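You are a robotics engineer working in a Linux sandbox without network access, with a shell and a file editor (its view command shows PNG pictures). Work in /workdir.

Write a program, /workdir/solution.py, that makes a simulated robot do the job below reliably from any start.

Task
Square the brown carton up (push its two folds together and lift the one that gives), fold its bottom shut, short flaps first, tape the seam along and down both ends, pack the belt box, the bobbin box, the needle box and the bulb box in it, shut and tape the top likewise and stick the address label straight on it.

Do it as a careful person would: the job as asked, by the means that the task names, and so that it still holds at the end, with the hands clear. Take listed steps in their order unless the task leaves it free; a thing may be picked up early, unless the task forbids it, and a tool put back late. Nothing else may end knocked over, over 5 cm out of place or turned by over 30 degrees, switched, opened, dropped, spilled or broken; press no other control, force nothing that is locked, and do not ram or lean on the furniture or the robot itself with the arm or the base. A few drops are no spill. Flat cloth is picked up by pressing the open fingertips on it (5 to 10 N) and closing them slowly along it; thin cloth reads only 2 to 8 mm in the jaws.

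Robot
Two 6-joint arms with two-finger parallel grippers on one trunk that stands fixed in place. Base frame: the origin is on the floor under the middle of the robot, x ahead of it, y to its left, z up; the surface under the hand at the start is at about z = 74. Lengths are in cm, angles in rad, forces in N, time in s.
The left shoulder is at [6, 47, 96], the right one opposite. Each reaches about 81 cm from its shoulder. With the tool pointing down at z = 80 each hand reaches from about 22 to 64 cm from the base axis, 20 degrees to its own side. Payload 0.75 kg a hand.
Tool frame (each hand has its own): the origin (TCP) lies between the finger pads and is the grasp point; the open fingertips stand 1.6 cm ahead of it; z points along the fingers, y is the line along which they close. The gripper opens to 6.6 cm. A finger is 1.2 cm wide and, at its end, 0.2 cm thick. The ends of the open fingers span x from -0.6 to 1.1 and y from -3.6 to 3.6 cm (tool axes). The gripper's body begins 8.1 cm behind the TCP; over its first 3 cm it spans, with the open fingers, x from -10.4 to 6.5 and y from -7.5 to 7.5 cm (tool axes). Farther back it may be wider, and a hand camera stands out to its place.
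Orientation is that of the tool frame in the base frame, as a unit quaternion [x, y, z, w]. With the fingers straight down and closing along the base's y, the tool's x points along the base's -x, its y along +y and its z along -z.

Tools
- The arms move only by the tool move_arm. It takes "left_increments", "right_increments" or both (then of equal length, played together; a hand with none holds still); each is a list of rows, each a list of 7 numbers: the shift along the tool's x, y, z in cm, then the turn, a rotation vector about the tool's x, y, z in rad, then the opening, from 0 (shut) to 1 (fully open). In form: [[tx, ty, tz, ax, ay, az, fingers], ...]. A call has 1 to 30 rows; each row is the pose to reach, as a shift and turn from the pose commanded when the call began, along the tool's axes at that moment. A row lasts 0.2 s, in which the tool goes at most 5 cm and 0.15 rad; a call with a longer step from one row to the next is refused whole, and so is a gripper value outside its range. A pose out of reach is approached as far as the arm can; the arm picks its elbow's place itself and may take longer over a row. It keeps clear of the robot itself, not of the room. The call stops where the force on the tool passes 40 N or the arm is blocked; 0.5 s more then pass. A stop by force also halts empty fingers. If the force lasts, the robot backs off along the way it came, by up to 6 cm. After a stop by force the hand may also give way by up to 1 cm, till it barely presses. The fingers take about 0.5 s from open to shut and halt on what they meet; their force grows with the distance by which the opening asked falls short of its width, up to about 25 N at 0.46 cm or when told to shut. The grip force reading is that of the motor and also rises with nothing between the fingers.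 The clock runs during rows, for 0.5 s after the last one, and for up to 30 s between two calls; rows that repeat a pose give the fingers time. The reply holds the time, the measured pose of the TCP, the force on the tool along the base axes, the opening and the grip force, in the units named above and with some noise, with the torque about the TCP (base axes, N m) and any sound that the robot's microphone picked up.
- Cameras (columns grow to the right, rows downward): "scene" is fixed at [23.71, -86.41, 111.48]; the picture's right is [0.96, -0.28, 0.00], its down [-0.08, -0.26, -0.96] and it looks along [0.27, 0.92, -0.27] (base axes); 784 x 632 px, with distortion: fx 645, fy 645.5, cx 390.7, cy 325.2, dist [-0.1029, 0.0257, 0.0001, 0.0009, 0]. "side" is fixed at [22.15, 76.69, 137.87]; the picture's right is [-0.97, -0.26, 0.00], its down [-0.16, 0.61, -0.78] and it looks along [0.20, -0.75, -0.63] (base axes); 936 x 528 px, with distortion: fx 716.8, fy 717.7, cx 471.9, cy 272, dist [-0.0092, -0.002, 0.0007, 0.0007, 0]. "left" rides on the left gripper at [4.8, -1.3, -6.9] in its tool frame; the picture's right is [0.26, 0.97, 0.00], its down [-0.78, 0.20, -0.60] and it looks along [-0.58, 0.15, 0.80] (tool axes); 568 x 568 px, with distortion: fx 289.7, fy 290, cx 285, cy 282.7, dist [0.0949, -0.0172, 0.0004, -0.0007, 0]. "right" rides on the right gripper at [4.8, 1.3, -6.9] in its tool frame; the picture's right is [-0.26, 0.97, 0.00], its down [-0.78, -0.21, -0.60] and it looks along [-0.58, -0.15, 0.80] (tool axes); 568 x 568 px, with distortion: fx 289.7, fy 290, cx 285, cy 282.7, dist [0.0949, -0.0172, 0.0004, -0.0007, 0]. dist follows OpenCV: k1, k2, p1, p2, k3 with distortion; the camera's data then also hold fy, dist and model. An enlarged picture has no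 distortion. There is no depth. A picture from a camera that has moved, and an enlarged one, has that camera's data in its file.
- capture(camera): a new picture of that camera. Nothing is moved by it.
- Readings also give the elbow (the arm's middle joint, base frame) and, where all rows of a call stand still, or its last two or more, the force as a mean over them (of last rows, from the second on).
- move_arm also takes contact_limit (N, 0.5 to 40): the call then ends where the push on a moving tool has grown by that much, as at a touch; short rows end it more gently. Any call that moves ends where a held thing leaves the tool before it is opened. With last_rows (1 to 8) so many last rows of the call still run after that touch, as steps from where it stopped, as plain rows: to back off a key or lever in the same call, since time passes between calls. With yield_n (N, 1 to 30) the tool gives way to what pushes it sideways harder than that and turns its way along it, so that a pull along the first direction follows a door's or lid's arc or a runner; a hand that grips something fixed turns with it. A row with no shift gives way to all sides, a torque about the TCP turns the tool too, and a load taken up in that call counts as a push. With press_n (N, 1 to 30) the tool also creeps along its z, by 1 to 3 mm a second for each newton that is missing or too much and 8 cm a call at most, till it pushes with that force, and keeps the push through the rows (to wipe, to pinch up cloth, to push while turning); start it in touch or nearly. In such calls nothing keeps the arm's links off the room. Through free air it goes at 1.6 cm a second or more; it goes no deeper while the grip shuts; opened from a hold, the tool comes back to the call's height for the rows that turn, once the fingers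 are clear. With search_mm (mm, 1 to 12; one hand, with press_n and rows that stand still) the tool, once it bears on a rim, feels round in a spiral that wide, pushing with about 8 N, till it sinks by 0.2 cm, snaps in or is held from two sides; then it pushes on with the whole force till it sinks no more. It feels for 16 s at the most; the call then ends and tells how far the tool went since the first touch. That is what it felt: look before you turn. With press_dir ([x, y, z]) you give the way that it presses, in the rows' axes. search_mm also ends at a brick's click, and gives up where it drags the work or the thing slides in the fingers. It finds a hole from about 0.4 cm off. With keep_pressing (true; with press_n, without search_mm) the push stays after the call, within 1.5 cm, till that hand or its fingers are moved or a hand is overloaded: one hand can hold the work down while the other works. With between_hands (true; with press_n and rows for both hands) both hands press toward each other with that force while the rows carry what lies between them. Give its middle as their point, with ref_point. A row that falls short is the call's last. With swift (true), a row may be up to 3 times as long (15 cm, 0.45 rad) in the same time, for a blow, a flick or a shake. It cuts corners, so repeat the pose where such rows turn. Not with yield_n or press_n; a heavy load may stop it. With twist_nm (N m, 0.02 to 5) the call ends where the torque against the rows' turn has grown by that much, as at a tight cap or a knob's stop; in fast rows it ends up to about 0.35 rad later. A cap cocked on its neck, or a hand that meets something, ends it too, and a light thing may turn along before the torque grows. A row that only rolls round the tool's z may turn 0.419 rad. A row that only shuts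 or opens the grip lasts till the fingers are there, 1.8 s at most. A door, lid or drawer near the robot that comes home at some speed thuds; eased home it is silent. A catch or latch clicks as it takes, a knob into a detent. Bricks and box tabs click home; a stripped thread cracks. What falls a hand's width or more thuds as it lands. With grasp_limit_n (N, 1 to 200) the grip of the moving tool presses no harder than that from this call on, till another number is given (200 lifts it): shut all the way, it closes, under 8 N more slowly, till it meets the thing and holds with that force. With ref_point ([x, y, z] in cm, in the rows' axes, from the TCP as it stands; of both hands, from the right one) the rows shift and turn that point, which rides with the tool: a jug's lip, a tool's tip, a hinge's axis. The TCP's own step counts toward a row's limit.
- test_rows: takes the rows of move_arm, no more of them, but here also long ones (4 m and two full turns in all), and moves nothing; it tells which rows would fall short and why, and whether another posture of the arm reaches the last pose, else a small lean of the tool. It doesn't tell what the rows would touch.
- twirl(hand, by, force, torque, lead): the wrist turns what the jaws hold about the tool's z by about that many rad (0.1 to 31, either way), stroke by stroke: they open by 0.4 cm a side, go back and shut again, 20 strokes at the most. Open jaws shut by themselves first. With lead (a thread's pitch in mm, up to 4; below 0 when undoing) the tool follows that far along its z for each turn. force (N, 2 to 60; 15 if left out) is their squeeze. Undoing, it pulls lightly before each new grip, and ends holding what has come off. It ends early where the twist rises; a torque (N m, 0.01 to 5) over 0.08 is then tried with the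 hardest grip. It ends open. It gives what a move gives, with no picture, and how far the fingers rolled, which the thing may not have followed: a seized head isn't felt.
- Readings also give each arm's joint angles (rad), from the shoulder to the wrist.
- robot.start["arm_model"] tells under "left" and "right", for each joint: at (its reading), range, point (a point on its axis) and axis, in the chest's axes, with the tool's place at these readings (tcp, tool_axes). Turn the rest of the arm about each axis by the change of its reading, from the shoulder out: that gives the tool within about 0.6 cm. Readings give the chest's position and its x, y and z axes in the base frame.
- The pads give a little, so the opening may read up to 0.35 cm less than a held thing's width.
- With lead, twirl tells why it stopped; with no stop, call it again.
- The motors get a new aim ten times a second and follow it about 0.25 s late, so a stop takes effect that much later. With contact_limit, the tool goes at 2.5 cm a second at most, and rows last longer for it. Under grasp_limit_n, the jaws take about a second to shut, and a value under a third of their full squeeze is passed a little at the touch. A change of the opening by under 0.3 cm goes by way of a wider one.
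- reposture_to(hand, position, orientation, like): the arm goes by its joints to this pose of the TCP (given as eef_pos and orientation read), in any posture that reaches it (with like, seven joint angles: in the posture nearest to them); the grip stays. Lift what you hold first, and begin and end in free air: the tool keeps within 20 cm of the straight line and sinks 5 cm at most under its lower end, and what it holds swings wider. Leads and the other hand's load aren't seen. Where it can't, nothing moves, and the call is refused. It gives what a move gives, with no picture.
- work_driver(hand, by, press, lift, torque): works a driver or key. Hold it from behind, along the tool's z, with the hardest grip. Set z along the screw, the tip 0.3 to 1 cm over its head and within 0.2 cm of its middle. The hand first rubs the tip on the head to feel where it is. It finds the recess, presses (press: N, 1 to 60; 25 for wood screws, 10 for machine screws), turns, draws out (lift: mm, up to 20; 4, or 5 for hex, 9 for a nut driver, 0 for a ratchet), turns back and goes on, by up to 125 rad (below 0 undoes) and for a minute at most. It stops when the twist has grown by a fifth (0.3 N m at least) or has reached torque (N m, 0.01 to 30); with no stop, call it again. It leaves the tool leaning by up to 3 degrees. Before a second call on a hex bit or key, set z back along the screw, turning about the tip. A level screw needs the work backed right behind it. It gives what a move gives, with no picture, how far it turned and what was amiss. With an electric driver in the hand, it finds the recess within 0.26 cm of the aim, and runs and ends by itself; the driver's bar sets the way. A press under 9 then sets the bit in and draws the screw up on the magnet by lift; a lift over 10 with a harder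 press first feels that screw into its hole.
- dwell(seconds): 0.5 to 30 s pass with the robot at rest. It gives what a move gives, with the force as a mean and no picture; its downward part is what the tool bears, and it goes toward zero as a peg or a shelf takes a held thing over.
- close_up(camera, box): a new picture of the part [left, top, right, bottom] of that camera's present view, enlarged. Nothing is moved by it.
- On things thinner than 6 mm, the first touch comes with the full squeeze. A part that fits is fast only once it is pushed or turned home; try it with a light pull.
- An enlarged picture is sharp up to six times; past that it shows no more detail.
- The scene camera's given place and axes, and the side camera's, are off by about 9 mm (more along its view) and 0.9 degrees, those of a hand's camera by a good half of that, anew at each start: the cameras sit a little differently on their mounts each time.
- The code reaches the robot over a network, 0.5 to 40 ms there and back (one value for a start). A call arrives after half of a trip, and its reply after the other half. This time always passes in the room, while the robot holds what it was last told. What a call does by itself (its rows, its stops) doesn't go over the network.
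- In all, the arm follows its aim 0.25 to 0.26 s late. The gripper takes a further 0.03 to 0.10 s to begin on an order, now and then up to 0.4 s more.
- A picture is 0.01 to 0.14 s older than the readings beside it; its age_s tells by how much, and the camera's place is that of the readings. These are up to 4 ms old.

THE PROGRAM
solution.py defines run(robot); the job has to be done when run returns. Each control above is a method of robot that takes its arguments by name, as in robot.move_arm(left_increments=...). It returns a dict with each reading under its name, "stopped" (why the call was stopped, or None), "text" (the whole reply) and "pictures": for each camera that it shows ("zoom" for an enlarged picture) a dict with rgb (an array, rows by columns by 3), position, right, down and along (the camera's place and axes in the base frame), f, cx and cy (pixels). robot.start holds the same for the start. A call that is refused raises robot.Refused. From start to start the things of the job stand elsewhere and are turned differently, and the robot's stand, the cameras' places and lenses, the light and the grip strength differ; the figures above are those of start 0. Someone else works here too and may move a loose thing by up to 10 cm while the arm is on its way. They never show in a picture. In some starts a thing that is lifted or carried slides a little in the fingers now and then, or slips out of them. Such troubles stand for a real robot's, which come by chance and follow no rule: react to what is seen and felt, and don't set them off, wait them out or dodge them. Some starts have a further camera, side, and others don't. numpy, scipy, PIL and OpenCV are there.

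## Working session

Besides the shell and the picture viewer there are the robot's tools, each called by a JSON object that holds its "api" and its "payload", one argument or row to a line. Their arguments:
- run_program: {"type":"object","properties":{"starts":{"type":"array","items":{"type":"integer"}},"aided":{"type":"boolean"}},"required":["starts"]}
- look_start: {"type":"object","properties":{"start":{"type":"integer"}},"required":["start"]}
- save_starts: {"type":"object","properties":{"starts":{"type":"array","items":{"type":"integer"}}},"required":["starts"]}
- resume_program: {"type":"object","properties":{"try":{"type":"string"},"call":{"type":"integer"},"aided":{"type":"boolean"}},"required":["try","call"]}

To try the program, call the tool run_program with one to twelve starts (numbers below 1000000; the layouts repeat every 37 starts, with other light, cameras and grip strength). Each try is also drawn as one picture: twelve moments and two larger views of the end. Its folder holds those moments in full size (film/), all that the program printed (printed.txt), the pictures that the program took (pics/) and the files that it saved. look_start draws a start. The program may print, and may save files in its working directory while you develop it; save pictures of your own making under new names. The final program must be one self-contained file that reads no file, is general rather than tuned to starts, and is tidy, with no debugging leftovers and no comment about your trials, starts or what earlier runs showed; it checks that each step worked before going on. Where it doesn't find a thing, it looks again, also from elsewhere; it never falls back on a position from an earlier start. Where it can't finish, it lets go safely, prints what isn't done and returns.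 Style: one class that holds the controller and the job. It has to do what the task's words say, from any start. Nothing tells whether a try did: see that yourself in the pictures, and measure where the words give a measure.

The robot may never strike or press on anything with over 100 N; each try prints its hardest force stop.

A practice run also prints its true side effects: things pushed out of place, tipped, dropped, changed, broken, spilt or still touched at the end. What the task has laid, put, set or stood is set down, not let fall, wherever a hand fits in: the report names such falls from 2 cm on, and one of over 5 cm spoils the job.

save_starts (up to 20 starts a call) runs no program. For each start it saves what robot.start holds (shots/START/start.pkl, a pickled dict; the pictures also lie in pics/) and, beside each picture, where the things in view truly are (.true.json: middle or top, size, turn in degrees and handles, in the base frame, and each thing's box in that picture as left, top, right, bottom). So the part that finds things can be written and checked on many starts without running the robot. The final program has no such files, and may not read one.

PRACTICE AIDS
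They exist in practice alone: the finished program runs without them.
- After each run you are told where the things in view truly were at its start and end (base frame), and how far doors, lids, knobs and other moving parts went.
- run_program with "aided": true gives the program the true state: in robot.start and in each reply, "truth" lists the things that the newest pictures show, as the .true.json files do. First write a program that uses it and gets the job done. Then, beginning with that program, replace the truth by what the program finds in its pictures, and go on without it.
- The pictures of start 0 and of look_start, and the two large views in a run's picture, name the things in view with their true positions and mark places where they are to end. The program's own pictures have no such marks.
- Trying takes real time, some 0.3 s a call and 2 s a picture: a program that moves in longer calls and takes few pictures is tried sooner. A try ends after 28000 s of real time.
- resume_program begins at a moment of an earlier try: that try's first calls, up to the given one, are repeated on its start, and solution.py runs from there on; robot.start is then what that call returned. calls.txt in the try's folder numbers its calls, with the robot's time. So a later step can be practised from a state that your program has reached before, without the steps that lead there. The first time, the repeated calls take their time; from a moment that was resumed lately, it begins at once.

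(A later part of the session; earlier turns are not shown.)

```bash
cd /workdir; sed -n 420,700p lib/job.py
```

```text
        self.park(HANDS[h == LEFT])
        L, ways = self.line_up(L, lambda h, L: self.tipping_way(h, L, K, skew, grips[h]), self.find_lying, {h: 0.6})
        way = list(L @ np.array(ways[h]))
        self.move(**{h: way[:2]}, speed=5)
        self.creep(h, blend(way[1], way[2], 0.25), way[2])
        self.move(grip={h: 0}, hold=2, grasp_limit_n=200)
        self.mark("pinch")
        self.lift("carton", BOARD, **{h: way[2:-1]})
        self.move(**{h: way[3:-1]}, turn=0.5)
        self.mark("stood")
        self.release(**{h: 0.6})
        self.move(**{h: way[-1]})
        self.find_standing(K, skew=skew + 5, doubt=10)

    def bend_grips(self, h, K, skew, slant, roll, lift=0):
        """A pinch on a long flap, near the corner that is sharp at first."""
        s, f = OWN[h], rad(skew)
        return K @ tip([s * (6.3 + 7.5 * np.cos(f)), s * (7.5 * np.sin(f) + BOARD / 2), -LEDGE - 3.2 + lift],
                       axes(-Z - X * s * np.tan(rad(slant)), Y * roll))

    def bend_way(self, h, K, skew, goal=None):
        """From above the flap down to it, and on till the carton is bent far past square at the goal."""
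        goal = K if goal is None else goal
        path = [(K, skew, 4.5), (K, skew, 0)] + [(blend(K, goal, s), skew + (BENT - skew) * s, 0) for s in (0.2, 0.4, 0.6, 0.8, 1) if goal is not K]
        ways = [[inv(K) @ self.bend_grips(h, T, f, slant, roll, lift) for T, f, lift in path]
                for slant in (25, 33, 40) for roll in (-OWN[h], OWN[h])]
        return self.pick_way(h, K, ways, ignore=("arm", "carton"), opening=0.5)

    def square_up(self):
        """Pinches both long flaps and pushes the folds on, far past square, so that the carton springs back to square."""
        for attempt in range(4):
            K, skew = self.carton(), self.places["carton"][3]
            if skew > 86:
                return
            goal, room = self.best([shift(T, Z * self.level) for T in nearby([38, -3, 70], np.arange(-3, 7, 3), np.arange(-18, 13, 3), np.arange(-20, 41, 10))],
                                   lambda T: min(self.room_for(placed(blend(K, T, s), standing_carton(skew + (BENT - skew) * s))) for s in (0.5, 1)) - 0.5,
                                   *[lambda T, h=h: self.slide_way(h, T, T)[1] for h in HANDS],
                                   *[lambda T, h=h: self.bend_way(h, K, skew, T)[1] for h in HANDS], enough=1.2)
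            self.say("bend at", goal[:2, 3], heading(goal), room)
            K, ways = self.line_up(K, lambda h, K: self.bend_way(h, K, skew, goal), lambda: self.find_standing(skew=skew, doubt=4), {LEFT: 0.55, RIGHT: 0.55})
            ways = {h: list(K @ np.array(way)) for h, way in ways.items()}
            self.move(**{h: ways[h][:2] for h in HANDS}, speed=6)
            self.move(grip={LEFT: 0, RIGHT: 0}, hold=2, grasp_limit_n=200)
            self.mark("pinched")
            self.lift("carton", BOARD, **{h: ways[h][1:] for h in HANDS})
            tips = {h: [apply(T, [0, 0, TIP]) for T in ways[h][1:]] for h in HANDS}
            toward = [unit(a - b) for a, b in zip(tips[LEFT], tips[RIGHT])]
            pushes = {h: [self.push(h, T, -OWN[h] * u * force) for T, u, force in zip(ways[h][1:], toward, (0, 2, 3.5, 5, 7, 10))] for h in HANDS}
            self.move(**{h: pushes[h][1:] for h in HANDS}, speed=5, hold=2)
            self.mark("bent")
            self.say("tips apart", self.tips_apart(), np.linalg.norm(tips[LEFT][-1] - tips[RIGHT][-1]))
            self.call("dwell", seconds=20)
            grips = {h: inv(self.bend_grips(h, goal, BENT, 0, 1)) @ ways[h][-1] for h in HANDS}
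            back = {h: [self.bend_grips(h, goal, f, 0, 1) @ grips[h] for f in (120, 105, 90)] for h in HANDS}
            self.move(**back, speed=6, hold=1)
            self.release(left=0.55, right=0.55)
            self.move(**{h: shift(back[h][-1], Z * 5) for h in HANDS})
            self.find_standing(goal, skew=88, doubt=8)
            self.mark("square")
        raise Stuck("the carton does not stay square")

    def slide_way(self, h, K, goal, lifted=True):
        """A pinch on a short flap, from above it to where the carton is set down."""
        s, steps = OWN[h], [(0, 4.5), (0, 0), *[(share, 0.8 * lifted) for share in np.linspace(0, 1, 5)], (1, -0.2), (1, 4.5)]
        ways = [[inv(K) @ shift(blend(K, goal, share), Z * z) @ tip([s * HALF[SHORT], 0, HINGE[SHORT] + 4.5], axes(-Z + Y * s * np.tan(rad(slant)), X * roll))
                 for share, z in steps] for slant in (10, 22, 35, 0, -12) for roll in (-s, s)]
        return self.pick_way(h, K, ways, ignore=("arm", "carton"), opening=0.55)

    def slide(self, goal):
        """Takes the open carton by its short flaps and carries it just over the table; where only one hand reaches, that drags it."""
        for attempt in range(7):
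            K = self.carton()
            if span(K, goal, 1.3, 0.08) < 1:
                return
            hands = [h for h in HANDS if self.slide_way(h, K, K)[1] > -1] or HANDS
            shares = (1, 0.7, 0.5, 0.3) if len(hands) == 2 else (0.4, 0.2)
            stop = self.best([blend(K, goal, share) for share in shares], *[lambda T, h=h: self.slide_way(h, K, T)[1] for h in hands], enough=0.6)[0]
            K, ways = self.line_up(K, lambda h, K: self.slide_way(h, K, stop, len(hands) - 1), self.find_standing, dict.fromkeys(hands, 0.55))
            ways = {h: list(K @ np.array(way)) for h, way in ways.items()}
            self.move(**{h: ways[h][:2] for h in hands}, speed=6)
            self.move(grip=dict.fromkeys(hands, 0), hold=2, grasp_limit_n=200)
            self.lift("carton", BOARD, **{h: ways[h][1:-1] for h in hands})
            self.move(**{h: ways[h][2:-1] for h in hands}, speed=7, turn=0.45, hold=1)
            self.mark("carried")
            self.release(**dict.fromkeys(hands, 0.55))
            self.move(**{h: ways[h][-1] for h in hands})
            self.find_standing(stop)
        raise Stuck("the carton does not get to its place")

    # ---- shutting and taping

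    def short_way(self, h, K):
        ways = [[shift(on_short_flap(h, 0, slant, 1.8), Z * z) for z in (2.8, 0)] + [on_short_flap(h, a, slant) for a in SHORT_STEPS]
                for slant in (9, 13, 17)]
        return self.pick_way(h, K, ways, ignore=("arm", "carton"), opening=0)

    def long_way(self, h, K):
        start = self.upper[LONG]
        way = [on_long_flap(h, K, start, gap) for gap in (4, 2)] + [on_long_flap(h, K, a) for a in np.linspace(start, 90, 8)]
        return self.pick_way(h, K, [list(inv(K) @ np.array(way))], ignore=("arm", "carton"), opening=0)

    def tape_room(self, K):
        way = [K @ gun_at(*at) @ inv(GUN_HELD) for at in TAPE_WAY]
        return min(self.rate(RIGHT, way, ("arm", "carton", "gun"), opening=0.3, load=gun_spheres(GUN_HELD)),
                   self.rate(LEFT, [beside_seam(K, 3), beside_seam(K)], ("arm", "carton"), opening=0))

    def work_place(self):
        """Where the hands can shut and tape the carton."""
        K = self.carton()
        places = [shift(T, Z * self.level) for T in nearby([38.5, -9, 145], np.arange(-4.5, 7, 1.5), np.arange(-6, 17, 1.5), np.arange(-15, 26, 5))]
        closed = standing_carton(90, (90, 90), 90)
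        goal, room = self.best(places, self.tape_room, lambda T: self.label_grip(T, self.around(T, closed))[1] + 0.3 if self.feet else np.inf, *[lambda T, h=h, way=way: way(h, T)[1] for h in HANDS for way in (self.short_way, self.long_way)], lambda T: self.hold_way(LEFT, T)[1],
                               lambda T: min(self.room_for(placed(blend(K, T, s), standing_carton(90, self.upper, self.feet))) for s in (0.5, 1)),
                               *[lambda T, h=h: self.slide_way(h, T, T)[1] for h in HANDS], enough=1.3)
        self.say("work at", goal[:2, 3], heading(goal), room)
        return goal

    def to_work(self):
        self.slide(self.work_place())

    def fold(self, K, kind, ways, angles, force):
        """Both hands shut their fingers and follow their ways, pushing two flaps through these angles."""
        self.move(**{h: K @ ways[h][0] for h in HANDS}, grip={LEFT: 0, RIGHT: 0}, hold=1)
        pushes = {h: [self.push(h, K @ T, -(K @ flap(kind, OWN[h] * (1 - 2 * kind), a))[:3, 1] * np.interp(a, [angles[0], 40 + angles[0] / 2, angles[-1]], [0, 2, force]))
                      for T, a in zip(ways[h][2:], angles)] for h in HANDS}
        self.move(**{h: [K @ ways[h][1]] + pushes[h] for h in HANDS}, speed=6, hold=1)
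        short = max(self.tip_at(h)[2] - apply(K @ ways[h][-1], Z * TIP)[2] for h in HANDS)
        self.say("fold short by", short)
        return short < 1.6

    def fold_short_flaps(self):
        """Presses both short flaps deep into the carton and holds them there, so that they spring back to level."""
        K, ways = self.line_up(self.carton(), self.short_way, self.find_standing, {LEFT: 0.7, RIGHT: 0.7})
        self.fold(K, SHORT, ways, SHORT_STEPS, 3.5)
        self.mark("short 155")
        self.call("dwell", seconds=20)
        self.move(**{h: [shift(K @ ways[h][i], Z * z) for i, z in ((-2, 0), (-3, 0.3), (-5, 0.8), (-7, 1), (-8, 6))] for h in HANDS})
        self.expect_flaps(90, self.upper[LONG])
        self.mark("short free")

    def fold_long_flaps(self):
        """Shuts both long flaps and holds them, so that they spring back to a low roof only."""
        K, ways = self.line_up(self.carton(), self.long_way, self.find_standing, {LEFT: 0.7, RIGHT: 0.7})
        if not self.fold(K, LONG, ways, np.linspace(self.upper[LONG], 90, 8), 7):
            raise Stuck("they do not go down")
        self.mark("long 90")
        self.call("dwell", seconds=20)
        self.move(**{h: [on_long_flap(h, K, a, gap) for a, gap in ((90, 0.3), (70, 0.5), (50, 1), (45, 3))] for h in HANDS})
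        self.expect_flaps(90, ROOF)
        self.mark("long free")

    def gun_way(self, h, G):
        """From above the handle down to it; the hand is turned a little where its wrist would be at its stop."""
        ways = [[shift(GUN_GRIP, Z * z) @ pose(np.zeros(3), rot(Z * rad(turn))) for z in (9, 0, 21)] for turn in (0, 2, -2, 4, -4, 6, -6, 8, -8)]
        return self.best(ways, lambda way: self.rate(h, G @ np.array(way), ("arm", "gun", "table"), opening=0.8), enough=0.2)

    def take_gun(self):
        """Lifts the gun by its handle; it swings down in the jaws till the handle's end rests against the palm."""
        x = self.places["tape gun"]
        G, ways = self.line_up(frame(x[:2], x[2], GUN_HEIGHT), self.gun_way,
                               lambda: self.find_gun([self.look(RIGHT)], self.places["tape gun"], (12, 12, 30)), {RIGHT: 0.8})
        P = G @ self.gun_way(RIGHT, G)[0][1]
        if self.gun_home is None or span(G, self.gun_home, 3.5, 0.25) > 1:
            self.gun_home = G
        self.move(right=[shift(P, Z * 6), shift(P, Z * 2.5)])
        self.creep(RIGHT, shift(P, Z * 1.2), P)
        self.move(grip={RIGHT: 0}, hold=3, grasp_limit_n=200)
        self.mark("gun grip")
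        self.lift("tape gun", GUN_WIDTH, right=[P])
        self.way_back, self.gun_out, self.held = {}, True, GUN_HELD
        self.forget("gun")
        self.move(right=shift(P, Z * 21), speed=6, hold=4)
        self.load[RIGHT] = gun_spheres(self.held)
        self.mark("gun up")
        if not self.has_gun():
            raise Stuck("it slipped from the jaws")

    def has_gun(self):
        return self.gun_out and self.gap(RIGHT) > GUN_WIDTH - 0.8

    def hold_way(self, h, K):
        ways = [[astride(np.eye(4), height, pitch, turn) for height in (7, 0)] for turn in (0, -8, 8) for pitch in (52, 58)]
        return self.pick_way(h, K, ways, ignore=("arm", "carton"), opening=1)

    def hold_flaps(self):
        """Presses both long flaps down with the open left fingers."""
        K, ways = self.line_up(self.carton(), self.hold_way, self.find_standing, {LEFT: 1.0})
        above, down = K @ np.array(ways[LEFT])
        self.move(left=[above] + [self.push(LEFT, blend(above, down, s), -force * Z) for s, force in ((0.55, 1), (1, 10), (1, 16))], speed=5, hold=2)
        self.expect_flaps(90, 90)
        self.mark("held")
        self.say("held at", self.tip_at(LEFT)[2] - self.level - TOP)
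        if self.tip_at(LEFT)[2] > self.level + TOP + 1.6:
            raise Stuck("the flaps do not go down")

    def sight_gun(self):
        """Measures with the left camera how the gun sits in the right jaws."""
        view = self.look(LEFT)
        view["pose"] = inv(self.at(RIGHT)) @ view["pose"]

        def held(x):
            return pose(x[:3], rot(rad(x[3:]))) @ GUN_HELD

        x, tally = fit_outline([view, dict(view, colour="red", part=1)], lambda x: placed(held(x), GUN_BODY), np.zeros(6),
                               [0.6, 0.1, 0.6, 2, 8, 2], "red or orange", reaches=(40, 24, 14, 8, 5, 4))
        self.held = held(x)
        self.load[RIGHT] = gun_spheres(self.held)
        self.say("gun", x, tally.tolist())

    def roll(self, K, *steps, speed=4):
        """Leads the roller through steps of place, height, the gun's angle, and the push along the seam and down."""
        return self.move(right=[self.push(RIGHT, K @ gun_at(along, height, angle) @ inv(self.held), K[:3, 0] * ahead - Z * down, apply(self.held, ROLLER))
                                for along, height, angle, ahead, down in (np.r_[step, 0, 0][:5] for step in steps)], speed=speed, turn=0.4)

    def lay(self, K, rips, approach, stroke, retreat):
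        """Rolls a stretch of tape on; where the roll is not heard to unwind, it goes over it again a little to one side."""
        for side in (0, 0.9, -0.9, 1.7, -1.7):
            T = K @ pose(Y * side)
            if approach:
                self.roll(T, *approach, speed=7)
                self.settle(RIGHT)
            self.mark("approach")
            self.heard = []
            self.roll(T, *stroke)
            self.mark("stroke")
            if self.heard.count("rip") >= rips:
                return T
            self.say("no rips at", side, stroke[0])
            self.roll(T, *retreat)
        if approach:
            self.roll(K, *approach)
        self.roll(K, *stroke)
        return K

    def tape(self):
        """Rolls the tape up the far end, along the seam and down the near end, and cuts it."""
        K, wall, top = self.carton(), END + ROLLER_RADIUS, ROLLER_RADIUS
        self.travel(RIGHT, K @ gun_at(-15, 2.5, -10) @ inv(self.held), pace=0.6, margin=1)
        self.sight_gun()
        self.lay(K, 1, [(-15.5, 0, -15), (-15, -5, -20)], [(-wall, -5, -20, 2), (-wall, -5, -20, 6), (-wall, -0.5, -20, 6), (-wall, 0.5, -20, 4)],
                 [(-wall, 0.5, -20), (-15, 0.5, -20)])
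        self.roll(K, (-wall, 1, -20), (-wall - 0.3, top + 1.3, -10), (-10.5, top + 1.3, 0))
        self.sight_gun()
        T = self.lay(K, 2, [(-10.5, top + 1.2, 0)], [(-10.5, top, 0, 0, 8), (-2.5, top, 6, 1, 8), (-2.5, top, 6, 0, 8)],
                     [(-2.5, top + 1.5, 6), (-10.5, top + 1.5, 0)])
        self.move(left=shift(self.goal(LEFT), Z * 7))
        self.travel(LEFT, beside_seam(K, 3), opening=0, margin=1)
        self.move(left=self.push(LEFT, beside_seam(K), -12 * Z), speed=5)
        T = self.lay(T, 2, [], [(-2.5, top, 8, 0, 8), (10.3, top, 42, 1, 8), (11.8, top, 45, 1, 6)],
                     [(11.5, top + 1.5, 45), (-2.5, top + 1.5, 8)])
        self.roll(T, (wall, top + 0.3, 48), (wall + 1.2, top, 55))
        self.lay(T, 1, [(wall + 1.2, -0.4, 57)], [(wall, -0.4, 57, -6.5), (wall, -5.5, 57, -6.5, 1)], [(wall + 1.2, -5.5, 57)])
        self.heard = []
        self.roll(K, (wall, -6, 50), (wall + 2, -6.5, 30), (18, -5, 22), speed=6)
        for at in ((19, 1, 15), (19, 5, 10), (22, 5, 10)):
            if "snap" not in self.heard:
                self.roll(K, at, speed=6)
        self.mark("cut")
        self.move(left=shift(self.goal(LEFT), Z * 7))

    def return_gun(self):
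        """Sets the gun's head down where it lay and lowers the handle, which swings back in the jaws."""
        if not self.has_gun():
            return
        G = self.gun_home @ pose(-X)
        R, pad = (G @ self.gun_way(RIGHT, G)[0][1])[:3, :3], np.array([0, 0, 1.0])
        sag = np.arcsin(-(R @ self.held[:3, 0])[2])
        grips = [apply(turn_about(G, apply(G, GUN_NOSE), G[:3, 1] * a) @ inv(self.held), pad) for a in np.linspace(sag, 0, 6)]
        arc = [pose(np.maximum(p - R @ pad, [-99, -99, TABLE + TIP + 0.6]), R) for p in grips]
        self.travel(RIGHT, shift(arc[0], Z * 4), pace=0.6, margin=1)
        self.settle(RIGHT)
        self.mark("over its place")
        self.move(right=arc, speed=5, hold=1)
        self.mark("laid")
        self.release(right=0.8)
        self.gun_out = False
        self.move(right=shift(arc[-1], Z * 10))
        self.find_gun([self.look(RIGHT)], np.r_[G[:2, 3], heading(G)], (6, 6, 20))

    def check_tape(self):
        """Looks at both ends and along the seam: everywhere the colour must differ from that of the board beside it."""
```

```bash
cd /workdir; sed -n 700,950p lib/job.py
```

```text
        """Looks at both ends and along the seam: everywhere the colour must differ from that of the board beside it."""
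        def blueness(view, F, along, across):
            uv = project(view, apply(F, np.array(grid(along + np.linspace(-0.5, 0.5, 5), across, (0,)))[:, :3]))
            red, _, blue = view["rgb"][tuple(uv[sample(view["hidden"], uv, 1, 0) == 0].round().astype(int).T[::-1])].T
            return np.median(blue / (red + 1.0)) if len(red) > 10 else np.nan

        self.park(LEFT)
        K = self.find_standing()
        faces = [(h, K @ pose([OWN[h] * END, 0, TOP - 2.7], axes(X * OWN[h], Y)), (-1.3, 1.3)) for h in (RIGHT, LEFT)]
        for h, F, bare in faces + [(LEFT, K @ pose(Z * TOP), np.linspace(-9.7, 9.7, 7))]:
            views = []
            while len(bare):
                if len(views) == 3:
                    raise Stuck("a stretch of the seam is bare")
                views.append(self.look_from(h, apply(F, [np.mean(bare), 0, 0]), 29, views, F[:3, 2]))
                bare = [spot for spot in bare if not abs(blueness(views[-1], F, spot, np.linspace(-1.3, 1.3, 6))
                                                         - blueness(views[-1], F, spot, np.r_[-6:-3.9:0.5, 4:6.1:0.5])) > 0.08]

    # ---- turning over and packing

    def turning_way(self, K, goal, height, sense):
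        """The carton's poses from upside down to upright, each with the angle turned so far."""
        high = frame([np.clip(goal[0, 3], 35.5, 40), goal[1, 3]], 180, height)
        steps = ([(K, 0)] + [(blend(shift(K, Z * 3), high, s), 0) for s in (0, 0.33, 0.67)] + [(high, a) for a in range(0, 181, 15)]
                 + [(blend(high, shift(goal, Z * 3), s), 180) for s in (0.5, 1)] + [(shift(goal, -Z * 0.3), 180)])
        return [(T @ pose(np.zeros(3), rot(Y * rad(a * sense))), a) for T, a in steps]

    def clasp_way(self, h, steps):
        """From beside a long wall to it and along with the carton."""
        ways = [[on_wall(h, *steps[0], slant, 2.5)] + [on_wall(h, T, a, slant) for T, a in steps] + [on_wall(h, *steps[-1], slant, 2.5)]
                for slant in (0, 12, 24, 34)]
        return self.pick_way(h, np.eye(4), ways, ignore=("arm", "carton"), opening=float(h == LEFT))

    def packing_place(self):
        """Where the left hand can reach both the boxes and the inside of the upright carton."""
        places = [shift(T, Z * UPRIGHT) for T in nearby([36, -2, 185], np.arange(-6, 5, 2), np.arange(-10, 11, 2), np.arange(-20, 31, 10))]
        spread, grips = standing_carton(90, (0, SPREAD), 90), {name: self.box_grips(name) for name in BOXES}
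        goal, room = self.best(places, lambda K: self.room_for(placed(K, spread)) - 0.5,
                               *[lambda K, name=name: self.box_ways(name, K, grips[name], spread)[1] + 0.55 for name in BOXES],
                               *[lambda K, h=h: min(self.slide_way(h, K, K)[1], self.spread_way(h, K)[1]) for h in HANDS], enough=1.0)
        self.say("pack at", goal[:2, 3], heading(goal), room)
        return goal

    def turn_over(self):
        """Lifts the carton between the open left and the shut right fingers and turns it upright."""
        goal, parts = self.packing_place(), standing_carton(90, (90, 90))

        def steps(K):
            return self.best([self.turning_way(K, goal, height, sense) for height in (94, 97) for sense in (1, -1)],
                             lambda way: min(self.room_for(placed(T, parts)) for T, a in way[1:]) - 0.5,
                             *[lambda way, h=h: self.clasp_way(h, way)[1] for h in HANDS])[0]

        def press(poses, force):
            self.move(**{h: [self.push(h, ways[h][i + 1], way[i][0][:3, 1] * OWN[h] * force) for i in poses] for h in HANDS}, hold=1)

        K, ways = self.line_up(self.carton(), lambda h, K: self.in_frame(K, *self.clasp_way(h, steps(K))), self.find_standing, {LEFT: 1.0, RIGHT: 0.0})
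        way = steps(K)
        ways = {h: self.clasp_way(h, way)[0] for h in HANDS}
        press([0], 0)
        press([0], 8)
        self.mark("clasped")
        press(range(1, len(way)), 8)
        self.mark("turned")
        press([len(way) - 1], 0)
        self.move(**{h: [ways[h][-1], shift(ways[h][-1], Z * 3)] for h in HANDS})
        self.level, self.feet, self.upper = UPRIGHT, 90, (0, 0)
        self.find_standing(goal)

    def in_frame(self, T, way, room):
        return list(inv(T) @ np.array(way)), room

    def spread_way(self, h, K):
        steps = [(25, 4), (25, 0), (0, 0), (-25, 0), (-50, 0), (-75, 0), (-45, 0), (-15, 0), (-10, 6)]
        ways = [[tip(apply(flap(LONG, -OWN[h], angle), [0, -0.5, 5.5]) + Z * z, lean(90 * OWN[h] + turn, pitch)) for angle, z in steps]
                for pitch in (55, 62) for turn in (0, 15, -15)]
        return self.pick_way(h, K, ways, ignore=("arm", "carton"), opening=0)

    def spread_flaps(self):
        """Bends both long flaps outward to make room for the hand."""
        for attempt in range(3):
            K, ways = self.line_up(self.carton(), self.spread_way, self.find_standing, {LEFT: 0.7, RIGHT: 0.7})
            ways = {h: list(K @ np.array(way)) for h, way in ways.items()}
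            self.move(**{h: ways[h][0] for h in HANDS}, grip={LEFT: 0, RIGHT: 0}, hold=1)
            self.move(**{h: ways[h][1:6] for h in HANDS}, hold=10)
            self.mark("spread")
            self.move(**{h: ways[h][6:] for h in HANDS})
            self.expect_flaps(0, SPREAD)
            self.park(RIGHT)
            self.move(grip={LEFT: 1.0})
            self.find_standing()
            if self.places["carton"][[5, 7]].max() < SPREAD + 10:
                return
        raise Stuck("the carton's flaps do not stay spread")

    def box_grips(self, name):
        """The grips that have room at a box, each with its way down to it."""
        (length, width, height), x = BOXES[name][1], self.places[name]
        B = frame(x[:2], x[2], TRAY_FLOOR + height / 2)
        grips = [tip([offset, 0, height / 2 - 1.25], lean(0, pitch)) for offset in (0, 0.8, 1.6, -0.8) for pitch in (76, 70, 64, 83, 90)]
        options = [(grip, [shift(B @ frame((0, 0), turn) @ grip, Z * z) for z in (6, 3, 0)]) for grip in grips for turn in (0, 180, 172, 188)]
        return [option for option in options if self.rate_pick(name, option[1], self.around(np.eye(4), {})) > -1.5]

    def rate_pick(self, name, way, solids):
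        return self.rate(LEFT, way, ("arm", name), opening=(BOXES[name][1][1] + 1.6) / FULL_GAP, touch=("tray", "table"), solids=solids)

    def box_ways(self, name, K, grips, carton=None):
        """A grip, the way down to a box and the way down to its slot in the carton."""
        (length, width, height), (slot, floor) = BOXES[name][1], SLOTS[name]
        solids = self.solids if carton is None else self.around(K, carton)
        seat = pose([slot, 0, floor + height / 2 - UPRIGHT], rot(-Y * rad(7) * np.sign(slot)) @ rot(Z * np.pi / 2))
        options = ((grip, pick, [K @ shift(seat @ grip, [0, side, z]) for z in np.linspace(TABLE + 19.5 - floor, 0, 7)])
                   for side in (0, 0.6, 1.2) for grip, pick in grips)
        return self.best(options, lambda o: self.rate(LEFT, o[2], ("arm", *BOXES), opening=(width + 0.8) / FULL_GAP, solids=solids),
                         lambda o: self.rate_pick(name, o[1], solids), enough=0.8)

    def pack_box(self, name):
        length, width, height = BOXES[name][1]

        def find():
            return self.find_box(name, self.glances(LEFT), self.places[name], (12, 12, 30))

        def choose(h, B):
            option, room = self.box_ways(name, self.carton(), self.box_grips(name))
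            if option is None:
                raise Stuck("the hand has no room at it")
            return self.in_frame(B, option[1], room)

        self.line_up(find(), choose, find, {LEFT: 1.0})
        (grip, pick, place), room = self.box_ways(name, self.carton(), self.box_grips(name))
        self.say(name, "room", room, self.places[name])
        self.travel(LEFT, pick[0], margin=1)
        self.move(left=pick[1], grip={LEFT: min((width + 1.6) / FULL_GAP, 1)})
        self.creep(LEFT, blend(pick[1], pick[2], 0.6), pick[2])
        self.move(grip={LEFT: 0}, hold=4, grasp_limit_n=14)
        self.mark("gripped", [LEFT])
        self.lift(name, width, left=pick[::-1])
        self.forget(name)
        self.load[LEFT] = np.c_[apply(inv(grip), np.outer((-1, 0, 1), X * (length - width) / 2)), np.full(3, width / 2 + 0.3)]
        self.move(left=pick[0])
        self.travel(LEFT, place[0], margin=1.5)
        self.settle(LEFT)
        self.move(left=place[1:-1])
        self.creep(LEFT, blend(place[-2], place[-1], 0.6))
        self.move(left=self.push(LEFT, place[-1], -2 * Z), speed=3, hold=1)
        if self.gap(LEFT) < width - 0.8:
            raise Stuck("it slipped from the jaws")
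        self.release(left=(width + 0.6) / FULL_GAP)
        self.move(left=place[-2::-1], speed=12)
        self.move(grip={LEFT: 1.0})
        self.boxes("up")

    # ---- the label

    def peel_way(self, L, grip, solids=None):
        """From before the label's overhang to it, and up and back with it."""
        ways = [[label_at(BITE - LABEL[0] / 2 + ahead, z, pitch) @ grip for ahead, z in ((-4, 1), (-2.2, 0), (0, 0), (0, 0.8), (-1.5, 3), (-4, 11))]
                for pitch in (32, 38, 26, 44)]
        return self.pick_way(RIGHT, L, ways, 1.0, touch=("feeder",), opening=0.5, solids=solids)

    def label_way(self, K, grip, solids=None):
        """The way that lands the label's free end on the carton first, and then draws the fingers out from under it."""
        free = LABEL[0] - BITE
        steps = [(LABEL[0] / 2 - free * np.cos(a), free * np.sin(a) + z) for a, z in zip(rad([43, 43, 36, 24, 12, 7]), (3, 0, 0, 0, 0, 0))]
        ways = [[K @ LABEL_SPOT @ label_at(*step, pitch) @ grip for step in steps + [(-6, 1.8), (-8, 2.4), (-8, 6)]] for pitch in (32, 38, 44)]
        return self.pick_way(RIGHT, np.eye(4), ways, 1.0, touch=("carton",), opening=0.2, solids=solids, load=np.zeros((0, 4)))

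    def label_grip(self, K, solids=None):
        """The grip on the label that leaves the hand most room at both the feeder and the carton, and that room."""
        L = frame(self.places["address label"][:2], self.places["address label"][2], LABEL_HEIGHT)
        grips = [tip([BITE - LABEL[0] / 2, 0, 0], lean(turn, 0, roll)) for turn in (0, 12, -12, 24, -24, 36, -36) for roll in (90, -90)]
        return self.best(grips, lambda grip: self.peel_way(L, grip, solids)[1], lambda grip: self.label_way(K, grip, solids)[1], enough=1.0)

    def take_label(self):
        """Pinches the label's overhang and draws it off the feeder."""
        self.park(LEFT)
        x = self.places["address label"]
        above = self.look_from(RIGHT, [*x[:2], LABEL_HEIGHT])
        L = self.find_label([above, self.look("scene")], x, (12, 12, 30))
        grip = self.label_grip(self.carton())[0]
        L, ways = self.line_up(L, lambda h, L: self.peel_way(L, grip),
                               lambda: self.find_label([self.look(RIGHT), above], self.places["address label"], (12, 12, 30)), {RIGHT: 0.8})
        way = list(L @ np.array(ways[RIGHT]))
        self.say("label", self.places["address label"], grip[:3, 2])
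        self.move(right=way[1], grip={RIGHT: 0.45}, speed=5)
        self.creep(RIGHT, blend(way[1], way[2], 0.6), way[2])
        self.move(right=way[3], grip={RIGHT: 0}, speed=1.5, hold=3, grasp_limit_n=200)
        self.mark("label pinched")
        self.move(right=way[4:], speed=4)
        self.held = inv(grip)
        self.load[RIGHT] = np.c_[apply(self.held, [(x, y, -1 - x / 4) for x in (-4, 0, 4.5) for y in (-2.8, 2.8)]), np.full(6, 1.5)]
        self.mark("label up")

    def sight_label(self):
        """Measures with the left camera how the label sits in the right jaws."""
        T, views = self.at(RIGHT) @ self.held, []
        for attempt in range(3):
            views.append(self.look_from(LEFT, T[:3, 3], 26, views, T[:3, 2]))
            x, tally = fit_outline(views[-1:], lambda x: placed(T @ frame(x[:2], x[2]), hanging_label(x[3])), [0, 0, 0, 14], [0.7, 0.7, 6, 4], "white",
                                   reaches=(40, 24, 14, 8, 5, 4))
            self.say("label in hand", x, tally)
            if tally[0, 0] > max(0.65 * tally[0, 1], 20):
                self.held = self.held @ frame(x[:2], x[2])
                return
        raise Stuck("the label is not in the jaws")

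    def lay_label(self):
        """Lays the label on the carton's top, along the seam; the left hand holds the carton while the right one lets go."""
        self.travel(RIGHT, self.label_way(self.carton(), inv(self.held))[0][0], margin=1.5, pace=0.5)
        self.sight_label()
        self.load[RIGHT] = np.zeros((0, 4))
        K = self.find_standing()
        way = self.label_way(K, inv(self.held))[0]
        self.move(right=way[0], speed=4)
        self.settle(RIGHT)
        self.creep(RIGHT, *way[1:6])
        self.mark("label laid")
        pin = self.best([[beside_seam(K, z, along) for z in (3, 0)] for along in (-2, -5, 1, 3)],
                        lambda way: self.rate(LEFT, way, ("carton",), opening=0))[0]
        self.travel(LEFT, pin[0], opening=0, margin=1)
        self.move(left=self.push(LEFT, pin[1], -12 * Z), speed=5)
        self.release(right=0.18)
        self.move(right=way[6:], speed=3)
        self.mark("label free")
        self.move(left=shift(pin[0], Z * 3))
        self.park(LEFT)

    def press_label(self):
        """Finds the label on the carton and presses it on all over, with the open and with the shut fingers."""
        spot = self.carton() @ LABEL_SPOT
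        views = [self.look_from(RIGHT, spot[:3, 3]), self.look("scene")]
        x = self.find("address label", RIGHT, lambda: placed(pose(Z * (spot[2, 3] - LABEL_HEIGHT)), LABEL_SHAPE), "white",
                      np.r_[spot[:2, 3], heading(spot)], (6, 6, 30), views)
        spot = frame(x[:2], x[2], spot[2, 3])
        self.say("label off by", (inv(self.find_standing() @ LABEL_SPOT) @ spot)[:2, 3], heading(inv(self.carton() @ LABEL_SPOT) @ spot))
        rows = [[tip([along, 0, 1.2], lean(turn, pitch)) for along in np.linspace(-4.6, 4.6, 5)] for pitch in (65, 55, 75, 45) for turn in (0, 180)]
        dabs = spot @ np.array(self.pick_way(RIGHT, spot, rows, touch=("carton",), opening=0.75)[0])
        self.travel(RIGHT, shift(dabs[0], Z * 2), opening=0.75, margin=1.5)
        for opening, row in ((0.75, dabs), (0, dabs[::-1])):
            self.move(grip={RIGHT: opening}, hold=2)
            self.move(right=[P for T in row for P in (T, *(self.push(RIGHT, shift(T, -Z * 1.2), -force * Z) for force in (9, 10)), T)], speed=5)
        self.move(right=shift(dabs[0], Z * 5))
        self.park(RIGHT)
        self.mark("label stuck")

    def say(self, *words):
        print(*words)
```

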